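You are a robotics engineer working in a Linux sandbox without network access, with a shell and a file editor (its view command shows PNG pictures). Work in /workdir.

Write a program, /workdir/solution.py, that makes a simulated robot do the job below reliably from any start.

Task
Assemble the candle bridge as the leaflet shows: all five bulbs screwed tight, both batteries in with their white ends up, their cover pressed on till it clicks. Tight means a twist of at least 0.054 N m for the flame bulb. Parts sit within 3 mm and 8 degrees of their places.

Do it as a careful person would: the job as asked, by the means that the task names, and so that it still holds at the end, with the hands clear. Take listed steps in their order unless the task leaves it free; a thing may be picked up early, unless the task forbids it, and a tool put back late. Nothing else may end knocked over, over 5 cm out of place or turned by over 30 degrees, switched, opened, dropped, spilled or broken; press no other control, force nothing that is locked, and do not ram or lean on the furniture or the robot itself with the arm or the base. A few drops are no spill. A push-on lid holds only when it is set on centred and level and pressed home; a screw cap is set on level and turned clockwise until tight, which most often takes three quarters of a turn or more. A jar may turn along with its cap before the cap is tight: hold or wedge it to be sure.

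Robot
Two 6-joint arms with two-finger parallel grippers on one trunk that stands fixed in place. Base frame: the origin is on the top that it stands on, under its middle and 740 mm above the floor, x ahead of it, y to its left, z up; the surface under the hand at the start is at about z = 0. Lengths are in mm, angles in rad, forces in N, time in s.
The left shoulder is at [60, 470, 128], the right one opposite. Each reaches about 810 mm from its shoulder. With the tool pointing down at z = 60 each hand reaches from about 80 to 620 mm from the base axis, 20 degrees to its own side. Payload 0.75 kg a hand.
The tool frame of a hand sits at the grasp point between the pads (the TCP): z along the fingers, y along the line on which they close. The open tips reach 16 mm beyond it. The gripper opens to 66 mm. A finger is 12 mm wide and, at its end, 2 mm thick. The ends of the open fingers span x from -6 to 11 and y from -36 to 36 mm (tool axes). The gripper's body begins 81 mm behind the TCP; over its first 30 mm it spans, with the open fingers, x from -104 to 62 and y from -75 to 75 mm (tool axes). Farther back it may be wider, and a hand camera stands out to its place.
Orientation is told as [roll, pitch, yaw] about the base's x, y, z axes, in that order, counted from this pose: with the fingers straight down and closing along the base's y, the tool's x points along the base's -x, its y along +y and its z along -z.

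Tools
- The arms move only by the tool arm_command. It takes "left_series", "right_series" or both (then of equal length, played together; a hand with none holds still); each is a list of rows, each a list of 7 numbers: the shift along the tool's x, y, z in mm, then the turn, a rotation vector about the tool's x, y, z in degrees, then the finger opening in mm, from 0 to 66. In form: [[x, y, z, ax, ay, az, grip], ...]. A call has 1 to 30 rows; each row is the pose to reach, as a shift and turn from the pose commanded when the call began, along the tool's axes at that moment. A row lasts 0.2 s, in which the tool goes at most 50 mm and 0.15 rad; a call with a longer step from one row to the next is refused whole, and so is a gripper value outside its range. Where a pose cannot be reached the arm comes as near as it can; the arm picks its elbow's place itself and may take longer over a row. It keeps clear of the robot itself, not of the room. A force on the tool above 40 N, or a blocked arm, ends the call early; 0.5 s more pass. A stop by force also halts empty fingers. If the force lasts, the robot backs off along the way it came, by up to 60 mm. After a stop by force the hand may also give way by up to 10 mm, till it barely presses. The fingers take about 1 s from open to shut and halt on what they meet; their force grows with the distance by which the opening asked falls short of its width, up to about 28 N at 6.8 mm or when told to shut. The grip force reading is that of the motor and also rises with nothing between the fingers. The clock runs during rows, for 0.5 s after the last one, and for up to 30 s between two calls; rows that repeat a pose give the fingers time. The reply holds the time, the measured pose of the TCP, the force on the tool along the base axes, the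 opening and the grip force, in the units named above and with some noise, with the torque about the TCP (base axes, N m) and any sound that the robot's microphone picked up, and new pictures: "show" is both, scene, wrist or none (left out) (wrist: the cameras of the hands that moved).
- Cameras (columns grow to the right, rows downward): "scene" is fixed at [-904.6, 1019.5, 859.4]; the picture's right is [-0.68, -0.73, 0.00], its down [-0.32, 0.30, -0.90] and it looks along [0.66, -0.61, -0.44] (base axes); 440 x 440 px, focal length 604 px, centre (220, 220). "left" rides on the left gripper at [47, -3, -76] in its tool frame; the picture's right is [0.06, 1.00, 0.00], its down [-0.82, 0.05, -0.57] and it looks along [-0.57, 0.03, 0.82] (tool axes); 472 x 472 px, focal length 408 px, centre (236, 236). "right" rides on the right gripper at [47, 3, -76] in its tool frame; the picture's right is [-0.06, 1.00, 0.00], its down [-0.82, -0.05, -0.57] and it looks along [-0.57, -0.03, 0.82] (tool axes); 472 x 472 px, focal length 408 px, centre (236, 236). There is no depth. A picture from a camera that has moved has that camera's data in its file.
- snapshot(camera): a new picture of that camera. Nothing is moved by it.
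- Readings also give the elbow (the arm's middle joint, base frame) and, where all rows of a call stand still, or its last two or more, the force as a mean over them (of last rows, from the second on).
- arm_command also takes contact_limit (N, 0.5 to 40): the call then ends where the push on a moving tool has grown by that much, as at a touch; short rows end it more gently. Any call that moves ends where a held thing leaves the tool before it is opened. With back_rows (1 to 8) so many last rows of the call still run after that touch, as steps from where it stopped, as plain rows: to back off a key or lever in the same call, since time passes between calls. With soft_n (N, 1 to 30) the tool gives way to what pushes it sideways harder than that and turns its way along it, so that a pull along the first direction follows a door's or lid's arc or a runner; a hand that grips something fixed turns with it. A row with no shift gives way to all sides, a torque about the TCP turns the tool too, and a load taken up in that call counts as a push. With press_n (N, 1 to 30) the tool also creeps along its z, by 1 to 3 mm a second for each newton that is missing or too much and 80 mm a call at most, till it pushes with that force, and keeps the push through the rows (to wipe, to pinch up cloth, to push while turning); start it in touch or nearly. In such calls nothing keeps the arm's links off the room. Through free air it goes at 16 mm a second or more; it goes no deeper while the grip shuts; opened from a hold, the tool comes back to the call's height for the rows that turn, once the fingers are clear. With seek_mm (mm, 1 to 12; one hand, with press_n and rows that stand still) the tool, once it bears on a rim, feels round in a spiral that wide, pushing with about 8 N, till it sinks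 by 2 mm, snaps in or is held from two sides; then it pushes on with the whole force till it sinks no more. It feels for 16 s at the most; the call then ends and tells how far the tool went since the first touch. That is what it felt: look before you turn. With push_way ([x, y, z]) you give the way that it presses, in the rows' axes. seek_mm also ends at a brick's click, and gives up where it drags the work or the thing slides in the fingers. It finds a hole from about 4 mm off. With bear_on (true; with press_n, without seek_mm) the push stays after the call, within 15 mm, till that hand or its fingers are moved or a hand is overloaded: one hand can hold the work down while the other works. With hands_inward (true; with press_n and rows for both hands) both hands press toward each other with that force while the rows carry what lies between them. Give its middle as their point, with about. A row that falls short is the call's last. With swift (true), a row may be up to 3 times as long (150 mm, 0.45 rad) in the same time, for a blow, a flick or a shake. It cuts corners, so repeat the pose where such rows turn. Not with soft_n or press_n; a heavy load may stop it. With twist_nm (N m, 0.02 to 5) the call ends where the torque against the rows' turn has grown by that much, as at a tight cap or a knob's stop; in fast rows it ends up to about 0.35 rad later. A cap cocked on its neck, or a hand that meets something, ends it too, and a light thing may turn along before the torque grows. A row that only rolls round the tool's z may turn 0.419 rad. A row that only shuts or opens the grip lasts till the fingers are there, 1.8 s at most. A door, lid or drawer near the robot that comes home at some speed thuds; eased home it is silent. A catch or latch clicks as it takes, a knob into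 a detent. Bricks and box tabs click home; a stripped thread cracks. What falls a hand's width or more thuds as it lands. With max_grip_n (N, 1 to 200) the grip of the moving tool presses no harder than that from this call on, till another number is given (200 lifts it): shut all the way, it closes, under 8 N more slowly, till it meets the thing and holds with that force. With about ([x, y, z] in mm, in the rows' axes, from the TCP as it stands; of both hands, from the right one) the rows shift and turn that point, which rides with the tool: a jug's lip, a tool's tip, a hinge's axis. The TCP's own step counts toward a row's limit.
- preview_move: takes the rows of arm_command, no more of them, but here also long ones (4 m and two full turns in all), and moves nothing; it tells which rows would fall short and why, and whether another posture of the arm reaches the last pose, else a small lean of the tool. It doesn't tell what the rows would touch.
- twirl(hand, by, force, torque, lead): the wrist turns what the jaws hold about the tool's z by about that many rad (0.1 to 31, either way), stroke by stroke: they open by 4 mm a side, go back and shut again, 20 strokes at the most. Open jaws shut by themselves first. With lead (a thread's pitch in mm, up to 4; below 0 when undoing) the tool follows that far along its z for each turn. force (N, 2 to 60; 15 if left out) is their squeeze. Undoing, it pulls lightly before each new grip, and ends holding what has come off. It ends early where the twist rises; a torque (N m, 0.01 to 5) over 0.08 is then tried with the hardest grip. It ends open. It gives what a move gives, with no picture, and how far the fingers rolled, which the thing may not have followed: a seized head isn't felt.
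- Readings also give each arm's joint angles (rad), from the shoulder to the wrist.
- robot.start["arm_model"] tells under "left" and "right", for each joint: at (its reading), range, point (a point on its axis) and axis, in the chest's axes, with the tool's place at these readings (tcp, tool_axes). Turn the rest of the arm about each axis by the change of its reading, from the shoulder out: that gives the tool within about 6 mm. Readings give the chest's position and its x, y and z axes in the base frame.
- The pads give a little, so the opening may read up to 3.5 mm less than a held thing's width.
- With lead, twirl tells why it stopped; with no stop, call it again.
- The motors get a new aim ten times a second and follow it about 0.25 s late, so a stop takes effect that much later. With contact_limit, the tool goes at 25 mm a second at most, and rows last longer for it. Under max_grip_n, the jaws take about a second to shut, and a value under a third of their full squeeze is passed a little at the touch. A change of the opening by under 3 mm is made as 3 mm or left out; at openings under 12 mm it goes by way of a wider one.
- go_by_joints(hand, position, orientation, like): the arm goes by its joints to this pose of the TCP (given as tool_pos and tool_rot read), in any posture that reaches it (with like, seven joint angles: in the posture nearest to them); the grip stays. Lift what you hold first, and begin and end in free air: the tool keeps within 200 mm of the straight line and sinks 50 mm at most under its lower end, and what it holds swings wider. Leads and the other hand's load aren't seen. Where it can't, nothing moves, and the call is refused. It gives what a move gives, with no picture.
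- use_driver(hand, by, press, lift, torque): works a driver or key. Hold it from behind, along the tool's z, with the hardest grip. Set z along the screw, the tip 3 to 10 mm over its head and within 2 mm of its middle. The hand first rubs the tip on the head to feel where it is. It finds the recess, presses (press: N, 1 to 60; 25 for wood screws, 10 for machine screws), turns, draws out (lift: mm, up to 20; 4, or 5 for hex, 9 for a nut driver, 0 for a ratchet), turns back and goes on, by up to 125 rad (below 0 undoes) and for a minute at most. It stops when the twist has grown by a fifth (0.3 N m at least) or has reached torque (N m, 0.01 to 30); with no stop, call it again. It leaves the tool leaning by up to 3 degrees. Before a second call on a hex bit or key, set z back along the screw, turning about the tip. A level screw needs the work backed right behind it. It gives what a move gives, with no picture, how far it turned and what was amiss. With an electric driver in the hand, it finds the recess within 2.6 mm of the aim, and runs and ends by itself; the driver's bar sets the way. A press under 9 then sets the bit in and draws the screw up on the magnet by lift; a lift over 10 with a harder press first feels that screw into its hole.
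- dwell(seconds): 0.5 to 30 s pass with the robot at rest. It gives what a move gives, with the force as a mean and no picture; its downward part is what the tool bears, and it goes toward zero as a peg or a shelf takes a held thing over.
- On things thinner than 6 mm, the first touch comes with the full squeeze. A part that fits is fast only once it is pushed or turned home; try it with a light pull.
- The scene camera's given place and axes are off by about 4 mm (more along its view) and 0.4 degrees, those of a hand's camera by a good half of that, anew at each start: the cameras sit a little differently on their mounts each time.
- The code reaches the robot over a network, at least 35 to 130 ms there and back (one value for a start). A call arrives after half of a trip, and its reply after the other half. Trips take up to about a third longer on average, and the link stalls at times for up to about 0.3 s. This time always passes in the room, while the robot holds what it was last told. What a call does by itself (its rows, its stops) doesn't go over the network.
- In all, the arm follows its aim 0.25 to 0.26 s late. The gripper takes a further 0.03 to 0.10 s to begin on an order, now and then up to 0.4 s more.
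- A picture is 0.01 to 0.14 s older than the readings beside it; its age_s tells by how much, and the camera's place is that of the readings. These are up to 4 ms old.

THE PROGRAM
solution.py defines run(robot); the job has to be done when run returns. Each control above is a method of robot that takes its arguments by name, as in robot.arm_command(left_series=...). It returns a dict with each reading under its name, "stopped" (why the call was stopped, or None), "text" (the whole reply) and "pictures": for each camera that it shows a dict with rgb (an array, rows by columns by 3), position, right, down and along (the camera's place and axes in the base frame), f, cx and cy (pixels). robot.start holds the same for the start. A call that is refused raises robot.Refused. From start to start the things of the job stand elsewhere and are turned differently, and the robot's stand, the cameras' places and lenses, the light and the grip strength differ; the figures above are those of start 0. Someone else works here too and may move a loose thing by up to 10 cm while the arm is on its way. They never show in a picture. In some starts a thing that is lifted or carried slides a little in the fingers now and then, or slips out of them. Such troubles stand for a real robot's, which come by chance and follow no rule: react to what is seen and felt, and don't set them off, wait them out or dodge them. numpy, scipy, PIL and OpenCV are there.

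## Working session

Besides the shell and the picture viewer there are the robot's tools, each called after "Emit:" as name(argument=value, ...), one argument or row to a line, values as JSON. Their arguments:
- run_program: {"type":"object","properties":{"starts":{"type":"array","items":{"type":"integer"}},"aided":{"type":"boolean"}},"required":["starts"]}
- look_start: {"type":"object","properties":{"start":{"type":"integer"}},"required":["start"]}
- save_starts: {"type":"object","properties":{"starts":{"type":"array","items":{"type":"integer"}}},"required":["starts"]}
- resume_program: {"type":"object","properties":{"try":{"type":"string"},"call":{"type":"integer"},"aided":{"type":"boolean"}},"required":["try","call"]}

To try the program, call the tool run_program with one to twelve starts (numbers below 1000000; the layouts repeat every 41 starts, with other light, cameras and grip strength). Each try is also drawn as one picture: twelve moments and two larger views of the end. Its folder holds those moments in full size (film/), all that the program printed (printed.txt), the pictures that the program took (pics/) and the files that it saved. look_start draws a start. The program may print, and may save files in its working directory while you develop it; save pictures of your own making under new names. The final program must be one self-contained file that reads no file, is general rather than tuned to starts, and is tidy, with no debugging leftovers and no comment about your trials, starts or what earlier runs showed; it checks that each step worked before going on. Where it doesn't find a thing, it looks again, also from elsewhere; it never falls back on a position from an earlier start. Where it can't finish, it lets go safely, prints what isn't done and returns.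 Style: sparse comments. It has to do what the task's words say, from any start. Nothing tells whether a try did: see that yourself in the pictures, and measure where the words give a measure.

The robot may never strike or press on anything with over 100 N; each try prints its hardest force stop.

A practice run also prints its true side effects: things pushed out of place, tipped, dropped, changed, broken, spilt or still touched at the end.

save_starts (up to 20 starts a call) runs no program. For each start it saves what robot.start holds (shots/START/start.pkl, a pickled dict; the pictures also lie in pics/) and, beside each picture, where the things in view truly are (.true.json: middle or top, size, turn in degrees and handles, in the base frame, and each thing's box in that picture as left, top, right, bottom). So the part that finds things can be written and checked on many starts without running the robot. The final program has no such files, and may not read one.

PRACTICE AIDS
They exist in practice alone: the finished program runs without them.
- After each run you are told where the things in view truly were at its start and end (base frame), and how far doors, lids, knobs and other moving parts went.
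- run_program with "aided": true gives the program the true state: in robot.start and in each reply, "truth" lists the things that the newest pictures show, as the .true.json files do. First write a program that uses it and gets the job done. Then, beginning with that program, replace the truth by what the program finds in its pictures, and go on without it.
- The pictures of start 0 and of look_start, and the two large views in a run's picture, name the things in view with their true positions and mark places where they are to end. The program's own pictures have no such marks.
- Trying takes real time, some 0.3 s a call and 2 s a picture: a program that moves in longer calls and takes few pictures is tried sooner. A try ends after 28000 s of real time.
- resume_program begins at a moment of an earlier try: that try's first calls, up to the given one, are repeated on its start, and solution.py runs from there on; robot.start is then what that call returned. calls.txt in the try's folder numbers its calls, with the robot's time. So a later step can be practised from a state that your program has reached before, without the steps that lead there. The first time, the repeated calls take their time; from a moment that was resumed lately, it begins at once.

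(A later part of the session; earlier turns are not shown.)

Emit:
run_program(
  starts=[4],
  aided=true,
)

```text
start 4: the program ran to its end; ended at 436 s after 200 calls; force stops 0; side effects: none; picture: runs/018_start4/film.png
truly, at the start (base frame, mm): candle bridge middle [334.0, 12.0, 64.0], turned 165.0 degrees; candle sleeve middle [469.0, 336.0, 32.0], turned 21.0 degrees; candle collar middle [268.0, 207.0, 15.0], turned -12.0 degrees; candle sleeve middle [349.0, 466.0, 11.0], turned -2.0 degrees; candle collar middle [217.0, 277.0, 11.0], turned -14.0 degrees; candle sleeve middle [415.0, 417.0, 32.0], turned 44.0 degrees; candle collar middle [527.0, 340.0, 15.0], turned 127.0 degrees; candle sleeve middle [402.0, 369.0, 32.0], turned -124.0 degrees; candle collar middle [354.0, 223.0, 15.0], turned -167.0 degrees; candle sleeve middle [499.0, 277.0, 32.0], turned -63.0 degrees; battery middle [500.0, -371.0, 33.0], turned 151.0 degrees; battery middle [403.0, -201.0, 33.0], turned -114.0 degrees; flame bulb middle [202.0, -253.0, 26.0], turned -26.0 degrees; flame bulb middle [242.0, -221.0, 34.0], turned 58.0 degrees; flame bulb middle [222.0, -372.0, 26.0], turned -157.0 degrees; flame bulb middle [383.0, -376.0, 34.0], turned 77.0 degrees
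truly, at the end (base frame, mm): candle bridge middle [245.0, -8.0, 64.0], turned -163.0 degrees; candle sleeve middle [469.0, 336.0, 32.0], turned 21.0 degrees; candle collar middle [268.0, 207.0, 15.0], turned -12.0 degrees; candle sleeve middle [349.0, 466.0, 11.0], turned -2.0 degrees; candle collar middle [217.0, 277.0, 11.0], turned -14.0 degrees; candle sleeve middle [415.0, 417.0, 32.0], turned 44.0 degrees; candle collar middle [527.0, 340.0, 15.0], turned 127.0 degrees; candle sleeve middle [402.0, 369.0, 32.0], turned -124.0 degrees; candle collar middle [360.0, -4.0, 37.0], turned -72.0 degrees; candle sleeve middle [360.0, -4.0, 67.0], turned -100.0 degrees; flame bulb middle [202.0, -253.0, 26.0], turned -26.0 degrees; flame bulb middle [242.0, -221.0, 34.0], turned 58.0 degrees; flame bulb middle [222.0, -372.0, 26.0], turned -157.0 degrees; flame bulb middle [360.0, -4.0, 110.0], turned 166.0 degrees; flame bulb middle [341.0, -438.0, 34.0], turned 92.0 degrees; battery cover middle [234.0, 26.0, 56.0], turned 18.0 degrees
```

```bash
cd /workdir && cut -c1-200 runs/018_start4/dbg.txt | tail -n +8
```

```text
  pick battery right [ 502.76 -371.3    32.52] lean 0 cost 2.37 score 0.86 [-0.37 -0.32  0.29  0.12 -0.05  3.21]
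    at [-0.85  0.03  0.12  0.04 -0.08  0.09]
    grip 12.9 17.0 None
    load 0.82 68 [-0.3  -0.03  0.95  0.02 -0.26  0.06]
    bridge 0.86 207 [-0.57 -0.98 -0.06 -0.21  0.14  0.15]
    down 38 [ 0.5   0.33  0.68  0.17 -0.11 -0.14] [ -8.5 -21.3  -4.6]
    down 34.5 [-0.25  0.23  2.19 -0.04 -0.03  0.24] [1.5 1.6 4.7]
    down 26 [-0.44 -0.03  2.23  0.1   0.02 -0.11] [-0.1  0.6  3.9]
    down 13.0 [-0.17  0.37 -0.07 -0.16  0.13 -0.1 ] [0.7 3.5 6. ]
    down -3 [-0.27  0.24  1.56 -0.05  0.05 -0.09] [ 1.   1.7 10.7]
CHECKPOINT 58
  pick battery right [ 405.28 -201.46   32.87] lean 0 cost 2.38 score 0.79 [-0.51 -0.77  0.26  0.08 -0.05 -5.24]
    at [0.43 0.4  0.28 0.11 0.02 0.02]
    grip 12.6 16.5 None
    load 0.88 69 [-0.25 -0.04  0.56  0.04 -0.18  0.07]
    bridge 0.86 175 [-0.13  0.32  0.08 -0.03  0.01 -0.07]
    down 38 [-0.02  0.16 -0.11 -0.04  0.05  0.02] [ 8.1 22.9  2.4]
    down 34.5 [ 0.16  0.52  2.79  0.05 -0.08  0.05] [ 3.8 10.5  5.2]
    down 26 [-0.13 -0.2   1.91  0.2  -0.17  0.1 ] [2.3 3.9 5.6]
    down 13.0 [ 0.13 -0.61  0.24  0.2   0.03 -0.07] [-0.1  4.2  6.2]
    down -3 [ 0.33 -0.37  1.19  0.14 -0.14 -0.08] [3.4 4.9 9.8]
CHECKPOINT 74
  pick cover right [ 507.34 -298.47   21.6 ] lean 0 cost 3.55 score 0.59 [ 0.27 -0.16 -0.16 -0.12 -0.04 -0.36]
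    at [ 0.82  0.63  0.36 -0.25 -0.18 -0.18]
    grip 54.3 26.6 None
    load 0.86 172 [ 0.52 -0.07 -0.52  0.3  -0.84  0.26]
    bridge 0.85 487 [-0.03  0.6  -0.    0.03  0.03  0.11]
    down 33 [ 1.28  0.77  1.92 -0.13  0.01 -0.16] [ 9.7 23.4  0.7]
    down 29.5 [-0.58  0.55 -1.43  0.03 -0.07  0.02] [ 9.2 21.5  1.6]
    down 21 [ 0.14  0.4   3.39  0.24 -0.08  0.06] [0.9 4.  6.1]
    down 10.5 [-0.09  0.35  2.8   0.31 -0.11  0.08] [0.9 3.8 5.9]
    down -3 [ 0.25  1.28  9.93  0.75 -0.22  0.23] [ 1.1  3.1 13.2]
press 8 [ 0.35  1.38  6.41  0.83 -0.29  0.24] [ 5.7 14.5 14.8]
press 12 [ 0.32  1.29  6.39  0.83 -0.3   0.24] [ 4.4 13.2 15.1]
press 16 [ 0.55  1.45  5.99  0.94 -0.31  0.23] [ 6.4 15.8 17.6]
press 20 [ 0.46  1.46  5.99  0.93 -0.31  0.23] [ 1.   4.2 14.9]
press 24 [-0.05 -0.32 -0.41 -0.02  0.02  0.24] [-0.6 -1.5 10.2] heard: snap
CHECKPOINT 96
  pick collar left [353.51 221.9   15.27] lean 20 cost 6.77 score 0.78 [ 0.61  0.17 -0.25  0.03  0.05  1.27]
    at [ 0.12 -0.47 -1.56  0.13  0.23 -0.06]
    grip 37.8 16.1 None
    load 0.94 209 [ 0.04  0.1  -0.98 -0.29 -0.21 -0.15]
    bridge 0.84 153 [ 0.08 -1.34 -0.13  0.01 -0.16  0.12]
    down 68 [-1.8   1.28 -1.15  0.44  0.58  0.  ] [ 4.5 -6.1  6.1]
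    down 64.5 [-1.6   1.19  0.12  0.44  0.55  0.15] [ 4.9 -6.6  3.9]
    down 56 [-0.42  0.44  1.38 -0.08  0.19 -0.04] [ 2.2 -3.5  5.6]
    down 28.0 [-0.38  0.25 -3.35  0.04  0.17  0.16] [ 3.7 -4.1  6.6]
    down -3 [ 0.04 -0.76  4.   -0.48  0.5   0.57] [ 9.4 -7.2 17.4]
CHECKPOINT 113
  pick sleeve left [498.49 276.64  33.08] lean -20 cost 3.01 score 0.81 [ 0.35 -0.02 -0.12 -0.08  0.11 -4.24]
    at [-0.67 -0.67 -0.43 -0.21  0.24 -0.09]
    grip 21.0 12.8 None
    load 0.94 178 [-0.71  0.1  -0.45 -0.11 -0.25  0.  ]
    bridge 0.81 100 [-0.31  0.66  0.4   0.04 -0.02 -0.08]
    down 55.2 [-1.52  1.29 -2.66  0.41  0.3  -0.26] [  4.  -10.2   3. ]
    down 43.2 [-0.39  1.2  -1.63  0.13  0.26  0.12] [ 2.4 -5.7  5.5]
    down 21.6 [-0.13  0.77  0.62  0.13  0.14 -0.06] [ 2.8 -5.2  7.4]
    down -3 [ 0.34  0.39  3.11 -0.24 -0.13 -0.02] [ 5.  -7.3 10.1]
CHECKPOINT 128
  pick bulb right [ 385.25 -377.1    33.6 ] lean -10 cost 2.75 score 0.72 [ 0.5   0.24 -1.29  0.2   0.02 -1.67]
    at [-0.24  0.01 -0.85 -0.01 -0.1  -0.07]
    grip 17.6 14.3 None
    load 0.84 86 [ 0.65 -0.06 -0.73 -0.06  0.22  0.06]
    bridge 0.79 213 [ 0.42 -2.03 -0.15  0.05  0.05  0.18]
    down 14.8 [-1.18 -1.57 -4.74 -0.57  0.5   0.03] [12.6 18.3  3.2]
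    down 2.8 [ 0.16  0.39  4.73  0.56 -0.32  0.06] [ 9.1 13.1 11.2]
CHECKPOINT 140
turn 0.4 z 5.1 lag 0.17 0.07 17.6
turn 0.8 z 4.2 lag 0.27 0.04 17.6
turn 1.2 z 3.7 lag 0.43 0.06 17.9
turn 1.6 z 3.1 lag 0.46 0.1 17.9
turn 2.0 z 2.6 lag 0.35 0.09 17.9
turn 2.4 z 1.4 lag 0.50 0.06 18.2
turn 2.8 z 0.9 lag 0.42 0.08 17.9
[{'name': 'flame bulb', 'centre': [356.0, -20.0, 113.0], 'size': [19.0, 19.0, 51.0], 'yaw': 66.0, 'tilt': 0, 'foot_top_z': [88.0, 139.0]}]
turn 3.2 z -0.8 lag 0.22 0.13 17.9
turn 3.6 z -1.5 lag 0.44 0.09 17.9
turn 4.0 z -2.2 lag 0.40 0.02 17.9
turn 4.4 z -2.7 lag 0.42 0.08 17.9
turn 4.8 z -3.0 lag 0.35 0.09 17.9
turn 5.2 z -3.0 lag 0.55 0.12 18.2
turn 5.6 z -2.8 lag 0.44 0.11 18.2
turn 6.0 z -2.8 lag 0.54 0.02 17.9
turn 6.4 z -3.7 lag 0.42 0.03 17.9
turn 6.8 z -4.1 lag 0.45 0.03 17.9
[{'name': 'flame bulb', 'centre': [356.0, -29.0, 112.0], 'size': [19.0, 19.0, 51.0], 'yaw': -169.0, 'tilt': 0, 'foot_top_z': [87.0, 138.0]}]
turn 7.2 z -7.3 lag 0.34 0.1 17.6
turn 7.6 z -7.9 lag 0.48 0.12 17.4
turn 8.0 z -8.5 lag 0.56 0.07 17.4
turn 8.4 z -9.2 lag 0.62 0.12 17.1
turn 8.8 z -8.7 lag 0.51 0.15 17.4
turn 9.2 z -9.0 lag 0.71 0.13 17.4
turn 9.6 z -9.2 lag 0.65 0.16 17.4
turn 10.0 z -9.2 lag 0.65 0.09 17.4
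turn 10.4 z -9.9 lag 0.67 0.09 17.1
turn 10.8 z -10.5 lag 0.68 0.11 17.1
[{'name': 'flame bulb', 'centre': [357.0, -30.0, 111.0], 'size': [19.0, 19.0, 51.0], 'yaw': -36.0, 'tilt': 0, 'foot_top_z': [85.0, 136.0]}]
turn 11.2 z -12.6 lag 0.32 0.05 0.0
turn 11.6 z -13.8 lag 0.38 0.17 0.0
turn 12.0 z -14.2 lag 0.80 0.16 0.0
turn 12.4 z -14.4 lag 0.57 0.12 0.0
turn 12.8 z -14.5 lag 1.05 0.2 0.0
turn 13.2 z -15.9 lag 0.40 0.02 0.0
turn 13.6 z -17.1 lag 0.22 0.0 0.0
turn 14.0 z -18.5 lag 0.56 0.12 0.0
turn 14.4 z -18.6 lag 0.25 0.0 0.0
turn 14.8 z -18.7 lag 0.39 0.02 0.0
[{'name': 'flame bulb', 'centre': [365.0, -13.0, 111.0], 'size': [19.0, 19.0, 51.0], 'yaw': -84.0, 'tilt': 0, 'foot_top_z': [85.0, 136.0]}]
real 298.82 cpu 67.78
```

```bash
cd /workdir; ls; wc -l src/*; cat build.sh; cat src/a_base.py src/b_shapes.py
```

```text
__pycache__
ba0.py
ba1.pkl
ba1.py
build.sh
cal0.pkl
cal0.py
cal1.py
cal1_base.pkl
cal1_both.pkl
cal1_flex.pkl
cal1_plain.pkl
cal2.py
cal2_base.pkl
cal2_both.pkl
cal2_flex.pkl
cal2_plain.pkl
core.py
dev.py
ds.pkl
ds.py
err0.py
err1.py
fr.py
hull.py
kin.py
lag.pkl
lag.py
lag1.py
lag2.py
ld.py
modelfit.py
montage.py
o0.txt
o1.txt
pal.pkl
pal0.py
pal1.py
pics
pm.pkl
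runs
shots
solution.py
src
start0
stats.py
sub.py
t.py
tfind.py
tplan.py
v
vis0.py
  157 src/a_base.py
  144 src/b_shapes.py
  266 src/c_vision.py
  185 src/d_arm.py
  144 src/e_world.py
  104 src/e_xfind.py
  187 src/e_zplan.py
   92 src/f_survey.py
  141 src/g_handle.py
   37 src/rec.py
   18 src/x_close.py
   40 src/x_collect.py
   32 src/x_one.py
   10 src/x_step.py
 1557 total
#!/bin/bash
# usage: build.sh tail.py [run call]
cd /workdir; cat src/[a-h]_*.py > core.py; cat core.py src/rec.py src/$1 > solution.py
if [ -n "$2" ]; then python3 -c "
import pickle,base64
print('STATE =',base64.b64encode(pickle.dumps(pickle.load(open('runs/$2/states.pkl','rb'))[$3])))" >> solution.py; else echo "STATE = None" >> solution.py; fi
python3 -m py_compile solution.py
"""Assemble the candle bridge: batteries, cover, collars, sleeves, bulbs.

Lengths are in mm and angles in rad. A pose is a 4x4 matrix.
"""
import functools
import itertools

import cv2
import numpy as np
from scipy.optimize import least_squares
from scipy.spatial import ConvexHull
from scipy.spatial.transform import Rotation

PI = np.pi
DEG = PI / 180
UP = np.array([0., 0., 1.])
EX = np.array([1., 0., 0.])


class Trouble(Exception):
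    """A step did not go as planned."""


# ---------------------------------------------------------------- geometry

def rot(v):
    return cv2.Rodrigues(np.asarray(v, float))[0]


def rotvec(R):
    return Rotation.from_matrix(R).as_rotvec()


def rz(a):
    c, s = np.cos(a), np.sin(a)
    return np.array([[c, -s, 0], [s, c, 0], [0, 0, 1]])


def ry(a):
    c, s = np.cos(a), np.sin(a)
    return np.array([[c, 0, s], [0, 1, 0], [-s, 0, c]])


def pose(p=(0, 0, 0), R=None):
    T = np.eye(4)
    T[:3, 3] = p
    if R is not None:
        T[:3, :3] = R
    return T


def inv(T):
    return pose(-T[:3, :3].T @ T[:3, 3], T[:3, :3].T)


def apply(T, P):
    return np.asarray(P, float) @ T[:3, :3].T + T[:3, 3]


def shifted(T, d):
    return pose(T[:3, 3] + d, T[:3, :3])


def raised(T, dz):
    return shifted(T, dz * UP)


def norm(v):
    return np.sqrt(np.einsum('...i,...i', v, v))


def unit(v):
    return np.asarray(v) / max(norm(v), 1e-9)


def wrap(a):
    return (a + PI) % (2 * PI) - PI


def heading(v):
    return np.arctan2(v[1], v[0])


def angle(a, b):
    return np.arccos(np.clip(np.dot(a, b), -1, 1))


def swing(a, b):
    """The smallest rotation that takes direction a to b."""
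    axis = np.cross(a, b)
    return rot((unit(axis) if norm(axis) > 1e-6 else EX) * angle(a, b))


def hand_turn(yaw, tilt=0., roll=0.):
    """Fingers down, the camera facing along yaw; a tilt above 0 makes it look more downward."""
    return rz(yaw) @ ry(tilt) @ rot(roll * EX) @ np.diag([-1., 1, -1])


# -------------------------------------------------------------- kinematics

UPPER, FORE, HAND = np.array([59.55, 300.]), 300., 199.75
LIMITS = np.array([[-3.0, 3.0], [-1.2, 1.15], [.42, 2.75], [-2.0, 2.0], [.22, 2.15], [-2.98, 2.98]])


class Chain:
    """Nominal kinematics of one arm."""

    def __init__(self, side):
        self.sign = -1. if side == 'left' else 1.
        self.shoulder = np.array([60., -470 * self.sign, 128.])

    def forward(self, q):
        s = self.sign
        waist = rz(s * q[0])
        fore = waist @ ry(q[1] + q[2])
        R = fore @ rz(s * q[3]) @ ry(q[4]) @ rz(s * q[5])
        elbow = self.shoulder + waist @ ry(q[1]) @ [UPPER[0], 0, UPPER[1]]
        return pose(elbow + FORE * fore[:, 2] + HAND * R[:, 2], R)

    def inverse(self, T, near=None):
        """Joint angles with the elbow up, or None where the pose is out of reach."""
        s = self.sign
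        w = T[:3, 3] - HAND * T[:3, 2] - self.shoulder
        d, upper = norm(w), norm(UPPER)
        c = (d * d - upper ** 2 - FORE ** 2) / (2 * upper * FORE)
        if abs(c) > 1:
            return None
        bend, lean = np.arccos(c), np.arctan2(*UPPER)
        q2 = np.arctan2(norm(w[:2]), w[2]) - np.arctan2(FORE * np.sin(bend), upper + FORE * c) - lean
        W = (rz(heading(w)) @ ry(q2 + bend + lean)).T @ T[:3, :3]
        q = np.array([s * heading(w), q2, bend + lean, s * np.arctan2(W[1, 2], W[0, 2]),
                      np.arccos(np.clip(W[2, 2], -1, 1)), s * np.arctan2(W[2, 1], -W[2, 0])])
        if near is not None:
            q[5] = near[5] + wrap(q[5] - near[5])
        return q

    def jacobian(self, q):
        T = self.forward(q)
        return np.array([difference(self.forward(q + d), T) for d in np.eye(6) * 1e-4]).T * 1e4


def difference(A, B):
    """Shift and rotation vector from pose B to pose A."""
    return np.r_[A[:3, 3] - B[:3, 3], rotvec(A[:3, :3] @ B[:3, :3].T)]


STIFFNESS = np.array([70., 440., 380., 130., 60., 17.]) * 1000


def lead(q, way):
    """How far the command must be ahead of the joints to move them this way against sag and friction."""
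    load = (UPPER @ [np.cos(q[1]), np.sin(q[1])] + FORE * np.sin(q[1] + q[2])) / 400
    sag = np.array([0, .15 - 1.25 * load, -.4, 0, 0, 0])
    friction = np.array([.14, .35 + .63 * load, .42, .13, .15, .14])
    return (sag + way * friction) * DEG


# ------------------------------------------------------------------ shapes
# A body is a list of convex solids (points, colour), in the order in which they are painted.

def ring(r, z, x=0., y=0., n=32):
    a = np.arange(n) * 2 * PI / n
    return np.c_[x + r * np.cos(a), y + r * np.sin(a), np.full(n, z)]


def lathe(profile, x=0., y=0.):
    return np.vstack([ring(r, z, x, y) for r, z in profile])


def box(xs, ys, zs):
    return np.array(list(itertools.product(xs, ys, zs)), float)


def block(xs, ys, zs, r=2.5):
    """A box with rounded edges."""
    corners = box(xs, ys, zs)
    out = np.sign(corners - corners.mean(0))
    ways = [unit(w) for w in itertools.product((0, 1), repeat=3) if any(w)]
    return np.vstack([corners + out * r * (w - 1) for w in ways])


def stadium(half, r, zs, y=0.):
    return np.vstack([ring(r, z, s * (half - r), y) for z in zs for s in (-1, 1)])


def moved(T, body):
    return [(apply(T, P), colour) for P, colour in body]


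class Part:
    """A kind of loose part. Its frame is at its middle, with z up along its axis as it is fitted."""

    def __init__(self, name, mark, solids, mouths=()):
        self.name, self.mark, self.solids, self.mouths = name, mark, solids, mouths
        self.points = np.vstack([P for P, _ in solids])
        self.reach, self.radius = self.points.max(0)[:2]
        self.half = -self.points[:, 2].min()
        self.round = self.reach < self.radius + 1
        self.reversible = len(mouths) == 2

    def body(self, eye):
        body = sorted(self.solids, key=lambda s: -max(s[0][:, 2].min() - eye[2], eye[2] - s[0][:, 2].max()))
        return body + [(P, 'hole') for P in self.mouths if eye[2] / P[0, 2] > 1]


BATTERY = Part('battery', 'blue', [(lathe([(6.95, -25), (6.95, 10.7)]), 'blue'), (lathe([(7, 10.7), (7, 23.7)]), 'white')])
COVER = Part('cover', 'dark', [(stadium(27.7, 15.05, (-14.2, 14.2)), 'dark')], [stadium(24.9, 12.2, [-14.2])])
COLLAR = Part('collar', 'green', [(lathe([(18, -6.4), (19.45, -4.4), (19.45, -1.5)]), 'green'),
                                  (lathe([(19.65, -1.5), (19.65, 1.5)]), 'orange'),
                                  (lathe([(19.45, 1.5), (19.45, 4.4), (18, 6.4)]), 'green')], [ring(8.25, z) for z in (-6.4, 6.4)])
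SLEEVE = Part('sleeve', 'white', [(lathe([(11.05, -24), (11.05, 24)]), 'white')], [ring(8.27, z) for z in (-24, 24)])
BULB = Part('bulb', 'yellow', [(lathe([(3.5, -25.3), (4.5, -23.8), (4.5, -16.5)]), 'metal'),
                               (lathe([(6.8, -16.5), (9.15, -10.2), (9.4, 2.5), (1, 25.4)]), 'yellow')])
PARTS = BATTERY, COVER, COLLAR, SLEEVE, BULB

POST_X, POST_Y, HOLDER_Y, WELL_X = 56. * np.arange(-2, 3), 30., -36., 13.5
STEP_TOP = 66. - 18 * abs(np.arange(-2, 3))
POST_TOP = STEP_TOP + 62
PLATE = [(block((-140, 140), (-60, 60), (2, 16)), 'red'), (box((40, 110), (-46, -26), [16.1]), 'white')]
HOLDER = [(stadium(27, 14.5, (16, 42), HOLDER_Y), 'dark'), (stadium(24.35, 11.65, (42, 50), HOLDER_Y), 'dark')]
WELLS = [(ring(7.5, 50, s * WELL_X, HOLDER_Y), 'hole') for s in (-1, 1)]
STEPS = [(block((x - 27.8, x + 27.8), (4, 56), (16, z)), 'red') for x, z in zip(POST_X, STEP_TOP)]


def post(k, low):
    x, top = POST_X[k], POST_TOP[k]
    stem = [(lathe([(7.7, low), (7.7, top - 11)], x, POST_Y), 'post')] * int(low < top - 11)
    return stem + [(lathe([(7.8, max(low, top - 11)), (7.8, max(low, top - 2.2)), (6.5, top)], x, POST_Y), 'brass'),
                   (ring(4.8, top, x, POST_Y), 'hole')]


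class Slot:
    """A part's place on the bridge: its pose there, and how far above that it first meets the bridge."""

    def __init__(self, part, at, entry, column=None):
        self.part, self.pose, self.entry, self.column = part, pose(at), entry, column


OUTSIDE_IN = 0, 4, 1, 3, 2
SLOTS = ([Slot(BATTERY, (s * WELL_X, HOLDER_Y, 43), 32) for s in (-1, 1)] + [Slot(COVER, (0, HOLDER_Y, 56.2), 27)]
         + [Slot(COLLAR, (POST_X[k], POST_Y, STEP_TOP[k] + 6.4), 62, k) for k in OUTSIDE_IN]
         + [Slot(SLEEVE, (POST_X[k], POST_Y, STEP_TOP[k] + 36.8), 49.2, k) for k in OUTSIDE_IN]
         + [Slot(BULB, (POST_X[k], POST_Y, POST_TOP[k] + 16.5), 8.8, k) for k in OUTSIDE_IN])


def bridge_body(eye, seated=()):
    """The bridge with the parts that sit on it, given as {slot: pose}."""
    def solids(slot, above):
        body = moved(seated[slot], slot.part.solids)
        return [(np.maximum(P, [-999, -999, above]), colour) for P, colour in body if P[:, 2].max() > above]

    columns = []
    for k in np.argsort(-abs(POST_X - eye[0])):
        low, here = STEP_TOP[k], [slot for slot in SLOTS if slot.column == k and slot in seated]
        columns.append(STEPS[k])
        for slot in here:
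            if slot.part is not BULB:
                columns += solids(slot, 0)
                low = min(seated[slot][2, 3] + slot.part.half, POST_TOP[k] - .5)
        columns += post(k, low) + [s for slot in here if slot.part is BULB for s in solids(slot, POST_TOP[k])]
    holder = HOLDER + WELLS
    for slot in sorted((slot for slot in seated if slot.column is None), key=lambda s: (s.part is COVER, -abs(s.pose[0, 3] - eye[0]))):
        holder = holder + solids(slot, 50 * (slot.part is BATTERY))
    return PLATE + (columns + holder if eye[1] < 0 else holder + columns)


BOARD_X, BOARD_Y, BOARD_TOP = 149.5, 129.7, 8.
SLAB = (box((-BOARD_X, BOARD_X), (-BOARD_Y, BOARD_Y), (0, BOARD_TOP)), 'wood')
PEGS = [(lathe([(6.6, 8), (6.6, 22)], x, y), 'rack') for x, y in ((70, 75), (70, 20), (70, -35), (70, -90), (-10, 65))]
RACKS = [(box(*sides), 'rack') for sides in (((51, 79), (26, 104), (8, 24)), ((-23, 3), (17, 103), (8, 20)),
                                             ((-93, -67), (-43, 103), (8, 20)))]
LEAFLET = [(np.vstack([box((0, 193), (-210.5, 210.5), [0]), box((168, 193), (-210.5, 210.5), [265])]), 'white')]
TRUNK = [(lathe([(52, 0), (52, 60), (40, 330)]), 'dark')] + [
    (lathe([(r, 0), (r, z)], 60, y), 'dark') for y in (-470, 470) for r, z in ((102, 14), (68, 190))]

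TIP, PAD_X = 15.4, 3.
FINGER = np.vstack([box((-1.3, 8.7), (0, 1.65), [TIP]), box((-23.3, 20.7), (6.05, 29.5), [-46])])
KNUCKLE = box((-25, 24), (6.05, 42), (-46, -81))
PALM = [box((-104, 62), (-75, 75), (-81, -235)), box((30, 68), (-24, 24), (-64, -81))]


def pair(points, width):
    return [(points + [0, width / 2, 0]) * [1, s, 1] for s in (-1, 1)]


def fingers_body(width):
    return [(P, 'finger') for P in pair(FINGER, width)]


def surface(body, spacing):
    """Points spread over the outside of a body."""
    points = []
    for P, _ in body:
        for corners in P[ConvexHull(P, qhull_options='QJ').simplices]:
            n = int(norm(corners - np.roll(corners, 1, 0)).max() / spacing) + 1
            a, b = np.nonzero(np.tri(n + 1))
            points.append(np.c_[n - a, a - b, b] @ corners / n)
    points = np.vstack(points)
    return points[np.unique(np.round(points / spacing), axis=0, return_index=True)[1]]
```

```bash
cd /workdir; cat src/d_arm.py src/e_world.py
```

```text
# ------------------------------------------------------------------ motion

class Arm:
    """One arm, moved in true coordinates through its calibration."""

    def __init__(self, robot, side):
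        self.robot, self.side = robot, side
        self.chain = Chain(side)
        self.calibrated = False
        self.tune(np.zeros(15))
        self.opening = 66.
        self.held = self.hold = None
        self.read(robot.start)
        self.command = self.q + lead(self.q, 0)

    def tune(self, errors):
        """Set the joints' offsets, the camera's misfit on its mount and the shoulder's shift."""
        s = self.chain.sign
        self.errors, self.offsets, self.base = errors, errors[:6], errors[12:]
        self.mount = pose((47.1, 2.8 * s, -75.9), rz(.0599 * s) @ ry(-.6129) @ rz(PI / 2)) @ pose(errors[6:9], rot(errors[9:12]))

    def read(self, reply):
        self.reply = reply
        q = np.delete(np.array(reply[self.side + '_joint angles'], float), 2)
        T = pose(reply[self.side + '_tool_pos'],
                 Rotation.from_euler('xyz', reply[self.side + '_tool_rot']).as_matrix() @ hand_turn(0))
        weight = np.repeat([.006, 1.], 3)
        A = np.vstack([self.chain.jacobian(q) * weight[:, None], np.eye(6)])
        b = np.r_[difference(T, self.chain.forward(q)) * weight, np.zeros(6)]
        self.q = q + np.linalg.lstsq(A, b, rcond=None)[0]
        self.width = reply[self.side + '_grip_width']
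        self.force = np.array(reply[self.side + '_force'], float)

    def tool_at(self, q):
        return shifted(self.chain.forward(q + self.offsets), self.base)

    @property
    def tool(self):
        return self.tool_at(self.q)

    def joints_for(self, T, near=None):
        q = self.chain.inverse(shifted(T, -self.base), near)
        if q is None:
            return None
        q = q - self.offsets
        return q if ((q >= LIMITS[:, 0]) & (q <= LIMITS[:, 1])).all() else None

    def send(self, commands, **options):
        """Play joint commands as rows; tells whether they all ran."""
        show = options.pop('show', 'none')
        todo = list(commands)
        while todo:
            start = self.chain.forward(self.command)
            rows, last, q = [], start, self.command
            while todo and len(rows) < 30:
                for share in (1, .5, .25, .1, .03):
                    aim = q + (todo[0] - q) * share
                    T = self.chain.forward(aim)
                    step = inv(last) @ T
                    turn = rotvec(step[:3, :3])
                    rolls = norm(turn[:2]) < 1e-6 and norm(step[:3, 3]) < 1e-6
                    if norm(step[:3, 3]) < 47 and norm(turn) < (.41 if rolls else .147):
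                        break
                row = inv(start) @ T
                turn = rotvec(row[:3, :3])
                if norm(turn) > 2.6:
                    break
                rows.append([float(v) for v in np.r_[row[:3, 3], turn / DEG, self.opening].round(4)])
                last, q = T, aim
                if share == 1:
                    todo.pop(0)
            reply = self.robot.arm_command(**{self.side + '_series': rows}, show='none' if todo else show, **options)
            self.read(reply)
            self.command = q
            if reply['stopped']:
                if 'commanded pose is now the measured' in reply['stopped']:
                    self.command = self.q.copy()
                else:
                    self.command = self.q + lead(self.q, 0)
                return False
        return True

    def follow(self, path, learn=1., rest=0, **options):
        """Take the joints along a path, one point a row. A share of the error that is left corrects later moves."""
        path = np.array(path)
        padded = np.vstack([self.q, self.q, path, path[-1]])
        ways = np.clip((padded[3:] - padded[:-3]) / (np.array([.03, .15, .12, .05, .05, .05]) * DEG), -1, 1)
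        commands = [q + lead(q, way) for q, way in zip(path, ways)]
        preload = self.q + lead(self.q, ways[0])
        if abs(preload - self.command).max() > .3 * DEG:
            commands.insert(0, preload)
        done = self.send(commands + commands[-1:] * rest, **options)
        if done:
            self.command = self.command - learn * np.clip(path[-1] - self.q, -.04, .04) * abs(ways[-1])
        return done

    def relax(self, **options):
        """Stop pushing and stay where the hand is."""
        self.send([self.q + lead(self.q, 0)], **options)

    def pushing(self, q, force):
        """The command with which the hand, blocked at q, pushes straight down with this force."""
        torques = self.chain.jacobian(q)[2] * -force
        return q + lead(q, np.clip(torques / 500, -1, 1)) + torques / STIFFNESS

    def line(self, A, B, step=6., near=None):
        """Joint path along a straight line, or None if a part of it is out of reach."""
        d = difference(B, A)
        n = int(max(norm(d[:3]) / step, norm(d[3:]) / min(.12, step / 100))) + 1
        path = [self.q if near is None else near]
        for s in np.arange(1, n + 1) / n:
            path.append(self.joints_for(pose(A[:3, 3] + s * d[:3], rot(s * d[3:]) @ A[:3, :3]), path[-1]))
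            if path[-1] is None:
                return None
        return path[1:]

    def move(self, T, step=6., learn=.5, rest=1, **options):
        path = self.line(self.tool, T, step)
        if path is None:
            raise Trouble('out of reach')
        if not self.follow(path, learn, rest, **options):
            raise Trouble('the hand ran into something')

    def paced(self, points, step=38.):
        """Rows along a chain of joint points, easing in and out."""
        points = np.array([self.q] + list(points))
        poses = [self.chain.forward(q) for q in points]
        gaps = np.array([difference(b, a) for a, b in zip(poses, poses[1:])])
        cost = np.r_[0, np.cumsum(np.maximum(norm(gaps[:, :3]) / step, norm(gaps[:, 3:]) / .138) + 1e-6)]
        n = int(np.ceil(cost[-1] + 1.2))
        pace = np.ones(n)
        pace[0], pace[-1] = .5, .3
        at = np.cumsum(pace) / pace.sum() * cost[-1]
        return np.array([np.interp(at, cost, column) for column in points.T]).T

    def grip(self, opening, force=None, **options):
        self.opening = float(opening)
        if force:
            options['max_grip_n'] = force
        self.send([self.command], **options)

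    def picture(self):
        data = self.reply.get('pictures', {}).get(self.side)
        if data is None:
            self.read(self.robot.snapshot(camera=self.side))
            data = self.reply['pictures'][self.side]
        return Picture(self, data)


ERRORS = np.r_[np.array([.7, .4, .5, 2.2, 1.4, 3.]) * DEG, 1.4, 1.4, 2.4, np.full(3, .2 * DEG), 3.3, 3., 1.3]


def fit_fingers(pictures):
    """Where the tool lies in the camera's frame, from the outlines of the open fingers."""
    arm = pictures[0].arm
    views = [(picture, arm.mount, np.zeros_like(picture.hidden)) for picture in pictures]
    fit = Fit(lambda eye: fingers_body(pictures[0].width), pose(), views, [2, 2, 2, .002, .002, .002],
              (25, 20, 16, 12, 9, 6, 4, 2.5, 2.5))
    fit.tool = inv(arm.mount) @ fit.pose
    return fit


def calibrate(sightings, fingers):
    """Tune the arms so that their sightings of the bridge agree. Gives the bridge's pose and the worst misfit."""
    arms = list(fingers)
    middle = pose((0, 0, 50))
    scale = np.array([.3, .3, .4, .0015, .0015, .0015])
    weights = {arm: np.linalg.cholesky(fit.information * (fit.score > .6) / 20 + 1e-9 * np.eye(6)).T
               for arm, fit in fingers.items()}

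    def misfit(z):
        for arm, errors in zip(arms, z[3:].reshape(-1, 15)):
            arm.tune(errors * ERRORS)
        bridge = pose((z[0], z[1], 0), rz(z[2])) @ middle
        return np.concatenate([difference(picture.camera @ seen @ middle, bridge) / scale for picture, seen in sightings]
                              + [weights[arm] @ difference(arm.mount @ fingers[arm].tool, pose()) for arm in arms] + [z[3:]])

    first = sightings[0][0].camera @ sightings[0][1]
    z = np.concatenate([first[:2, 3], [heading(first[:, 0])]] + [arm.errors / ERRORS for arm in arms])
    z = least_squares(misfit, z, loss='soft_l1', f_scale=3).x
    return pose((z[0], z[1], 0), rz(z[2])), abs(misfit(z)[:6 * len(sightings)]).max()


# ------------------------------------------------------------------- world

@functools.cache
def part_points(part):
    return surface(part.solids, 2.5)


@functools.cache
def bridge_points():
    posts = [s for k in range(5) for s in post(k, STEP_TOP[k])[:2]]
    return np.vstack([surface(PLATE[:1] + STEPS, 4.), surface(HOLDER + posts, 3.)])


class Thing:
    """A part and where it was last seen."""

    def __init__(self, part, T, score=1., views=()):
        self.part, self.pose, self.score, self.views = part, T, score, list(views)
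        self.failures = 0

    @property
    def at(self):
        return self.pose[:3, 3]


class World:
    """What is known of the table."""

    def __init__(self):
        self.bridge = self.leaflet = None
        self.boards, self.things, self.seated = [], [], {}
        unknown = [(box((400, 420), (-300, 300), (0, 60)), 'white'), (box((520, 540), (-300, 300), (60, 265)), 'white')]
        self.fixed = np.vstack([surface(TRUNK, 12.), surface([(np.vstack([P for P, _ in unknown]), 'white')], 15.)])

    def furnish(self, boards, leaflet):
        self.boards, self.leaflet = boards, leaflet
        self.fixed = np.vstack([surface(TRUNK, 12.), apply(leaflet, surface(LEAFLET, 9.))]
                               + [apply(T, surface(body, 3.)) for T, body in boards])

    def body(self, eye):
        return bridge_body(eye, self.seated)

    def floor(self, P, margin=0.):
        level = np.zeros(np.shape(P)[:-1])
        for T, _ in self.boards:
            level[(abs(apply(inv(T), P)[..., :2]) < [BOARD_X + margin, BOARD_Y + margin]).all(-1)] = BOARD_TOP
        return level

    def placed(self, without=None):
        """Kind and pose of all parts, loose or seated."""
        return ([(thing.part, thing.pose) for thing in self.things if thing is not without]
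                + [(slot.part, self.bridge @ T) for slot, T in self.seated.items() if slot is not without])

    def obstacles(self, without=None, bridge=True):
        clouds = [self.fixed] + [apply(T, part_points(part)) for part, T in self.placed(without)]
        return np.vstack(clouds + [apply(self.bridge, bridge_points())] if bridge and self.bridge is not None else clouds)


class Gauge:
    """Measures how near the hand, with what it holds, comes to the obstacles and to the floor."""

    def __init__(self, world, cloud, opening, load=()):
        solids = list(load) + ([] if opening is None else pair(FINGER, opening) + pair(KNUCKLE, opening) + PALM)
        self.world, self.cloud = world, self.prepared(cloud)
        self.corners = np.vstack(solids)
        self.centres = np.array([(P.min(0) + P.max(0)) / 2 for P in solids])
        self.radii = np.array([norm(P - centre).max() + 40 for P, centre in zip(solids, self.centres)])
        faces = [np.vstack([ConvexHull(P).equations, np.c_[np.eye(3), -P.max(0)], np.c_[-np.eye(3), P.min(0)]]) for P in solids]
        self.faces = [np.unique(E.round(4), axis=0) for E in faces]

    @staticmethod
    def prepared(cloud):
        return np.ascontiguousarray(np.c_[cloud, np.ones(len(cloud)), (cloud ** 2).sum(1)].T, np.float32)

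    def gap(self, T, cloud=None):
        cloud = self.cloud if cloud is None else self.prepared(cloud)
        centres, back = apply(T, self.centres), inv(T)
        spheres = np.c_[-2 * centres, (centres ** 2).sum(1) - self.radii ** 2, np.ones(len(centres))]
        gap = 40.
        for faces, near in zip(self.faces, np.float32(spheres) @ cloud < 0):
            near = np.flatnonzero(near)
            if len(near):
                gap = min(gap, (np.float32(faces @ back) @ cloud[:4].take(near, 1)).max(0).min())
        return gap

    def height(self, T):
        P = apply(T, self.corners)
        return (P[:, 2] - self.world.floor(P, 2.5)).min()

    def room(self, T):
        return min(self.gap(T), self.height(T))


def plan_route(arm, goal, gauge):
    """Joint points from where the arm is to the goal, over or round the obstacles."""
    ends = [arm.tool, arm.tool_at(goal)]
    rooms = [gauge.room(T) for T in ends]

    def lifted(q, level, pull):
        T = arm.tool_at(q)
        inward = unit((arm.chain.shoulder - T[:3, 3]) * [1, 1, 0])
        return arm.joints_for(shifted(T, UP * max(level - T[2, 3], 0) + pull * inward), q)

    def worst(points):
        least = np.inf
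            for s in np.linspace(0, 1, int(abs(b - a).max() / .04) + 2)[1:]:
                T = arm.tool_at(a + (b - a) * s)
                need = min([22.] + [room - 1 + .25 * norm(T[:3, 3] - end[:3, 3]) for room, end in zip(rooms, ends)])
                least = min(least, gauge.room(T) - need)
                if least < best[0]:
                    return least
        return least

    best = (-np.inf, None)
    low = min(T[2, 3] for T in ends)
    for rise, pull in sorted(itertools.product((0, 40, 80, 120, 170, 220), (0, 50, 120, -70)), key=lambda w: w[0] + 1.5 * abs(w[1])):
        tops = [lifted(q, low + rise, pull) for q in (arm.q, goal)]
        if all(q is not None for q in tops):
            steps = [lifted(q, min(low + rise, T[2, 3] + 30), 0) for q, T in zip((arm.q, goal), ends)]
            points = [q for q in (arm.q, steps[0], tops[0], tops[1], steps[1], goal) if q is not None]
            slack = worst(points)
            if slack > best[0]:
                best = (slack, points)
            if slack >= 0:
                break
    if best[0] < -12:
        raise Trouble('no free way for the arm')
    return [a + (b - a) * s for a, b in zip(best[1], best[1][1:]) for s in np.arange(1, 7) / 6]


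def plan_view(arm, gauge, target, distance, yaw=0., tilt=0., roll=0., margin=20.):
    """Joints for the free view of the target that is nearest to the one wished for; yaw counts from the arm's own way."""
    radial = heading(np.asarray(target) - arm.chain.shoulder)
    changes = itertools.product((0, .3, -.3, .6, -.6, 1, -1, 1.5, -1.5, 2.2, -2.2), (0, -.15, .15, -.3, .3, -.5, .5, -.8), (0, 25, -25, 55, -55, 95, -95, 150))
    for turn, lean, back in sorted(changes, key=lambda c: abs(c[0]) + 2.5 * abs(c[1]) + abs(c[2]) / 70):
        R = hand_turn(radial + yaw + turn, tilt + lean, roll)
        T = pose(target - R @ (arm.mount[:3, 2] * (distance + back) + arm.mount[:3, 3]), R)
        q = arm.joints_for(T)
        if q is not None and distance + back > 125 and -.6 < tilt + lean < .9 and gauge.room(T) >= margin:
            return q
    raise Trouble('no free view')
```

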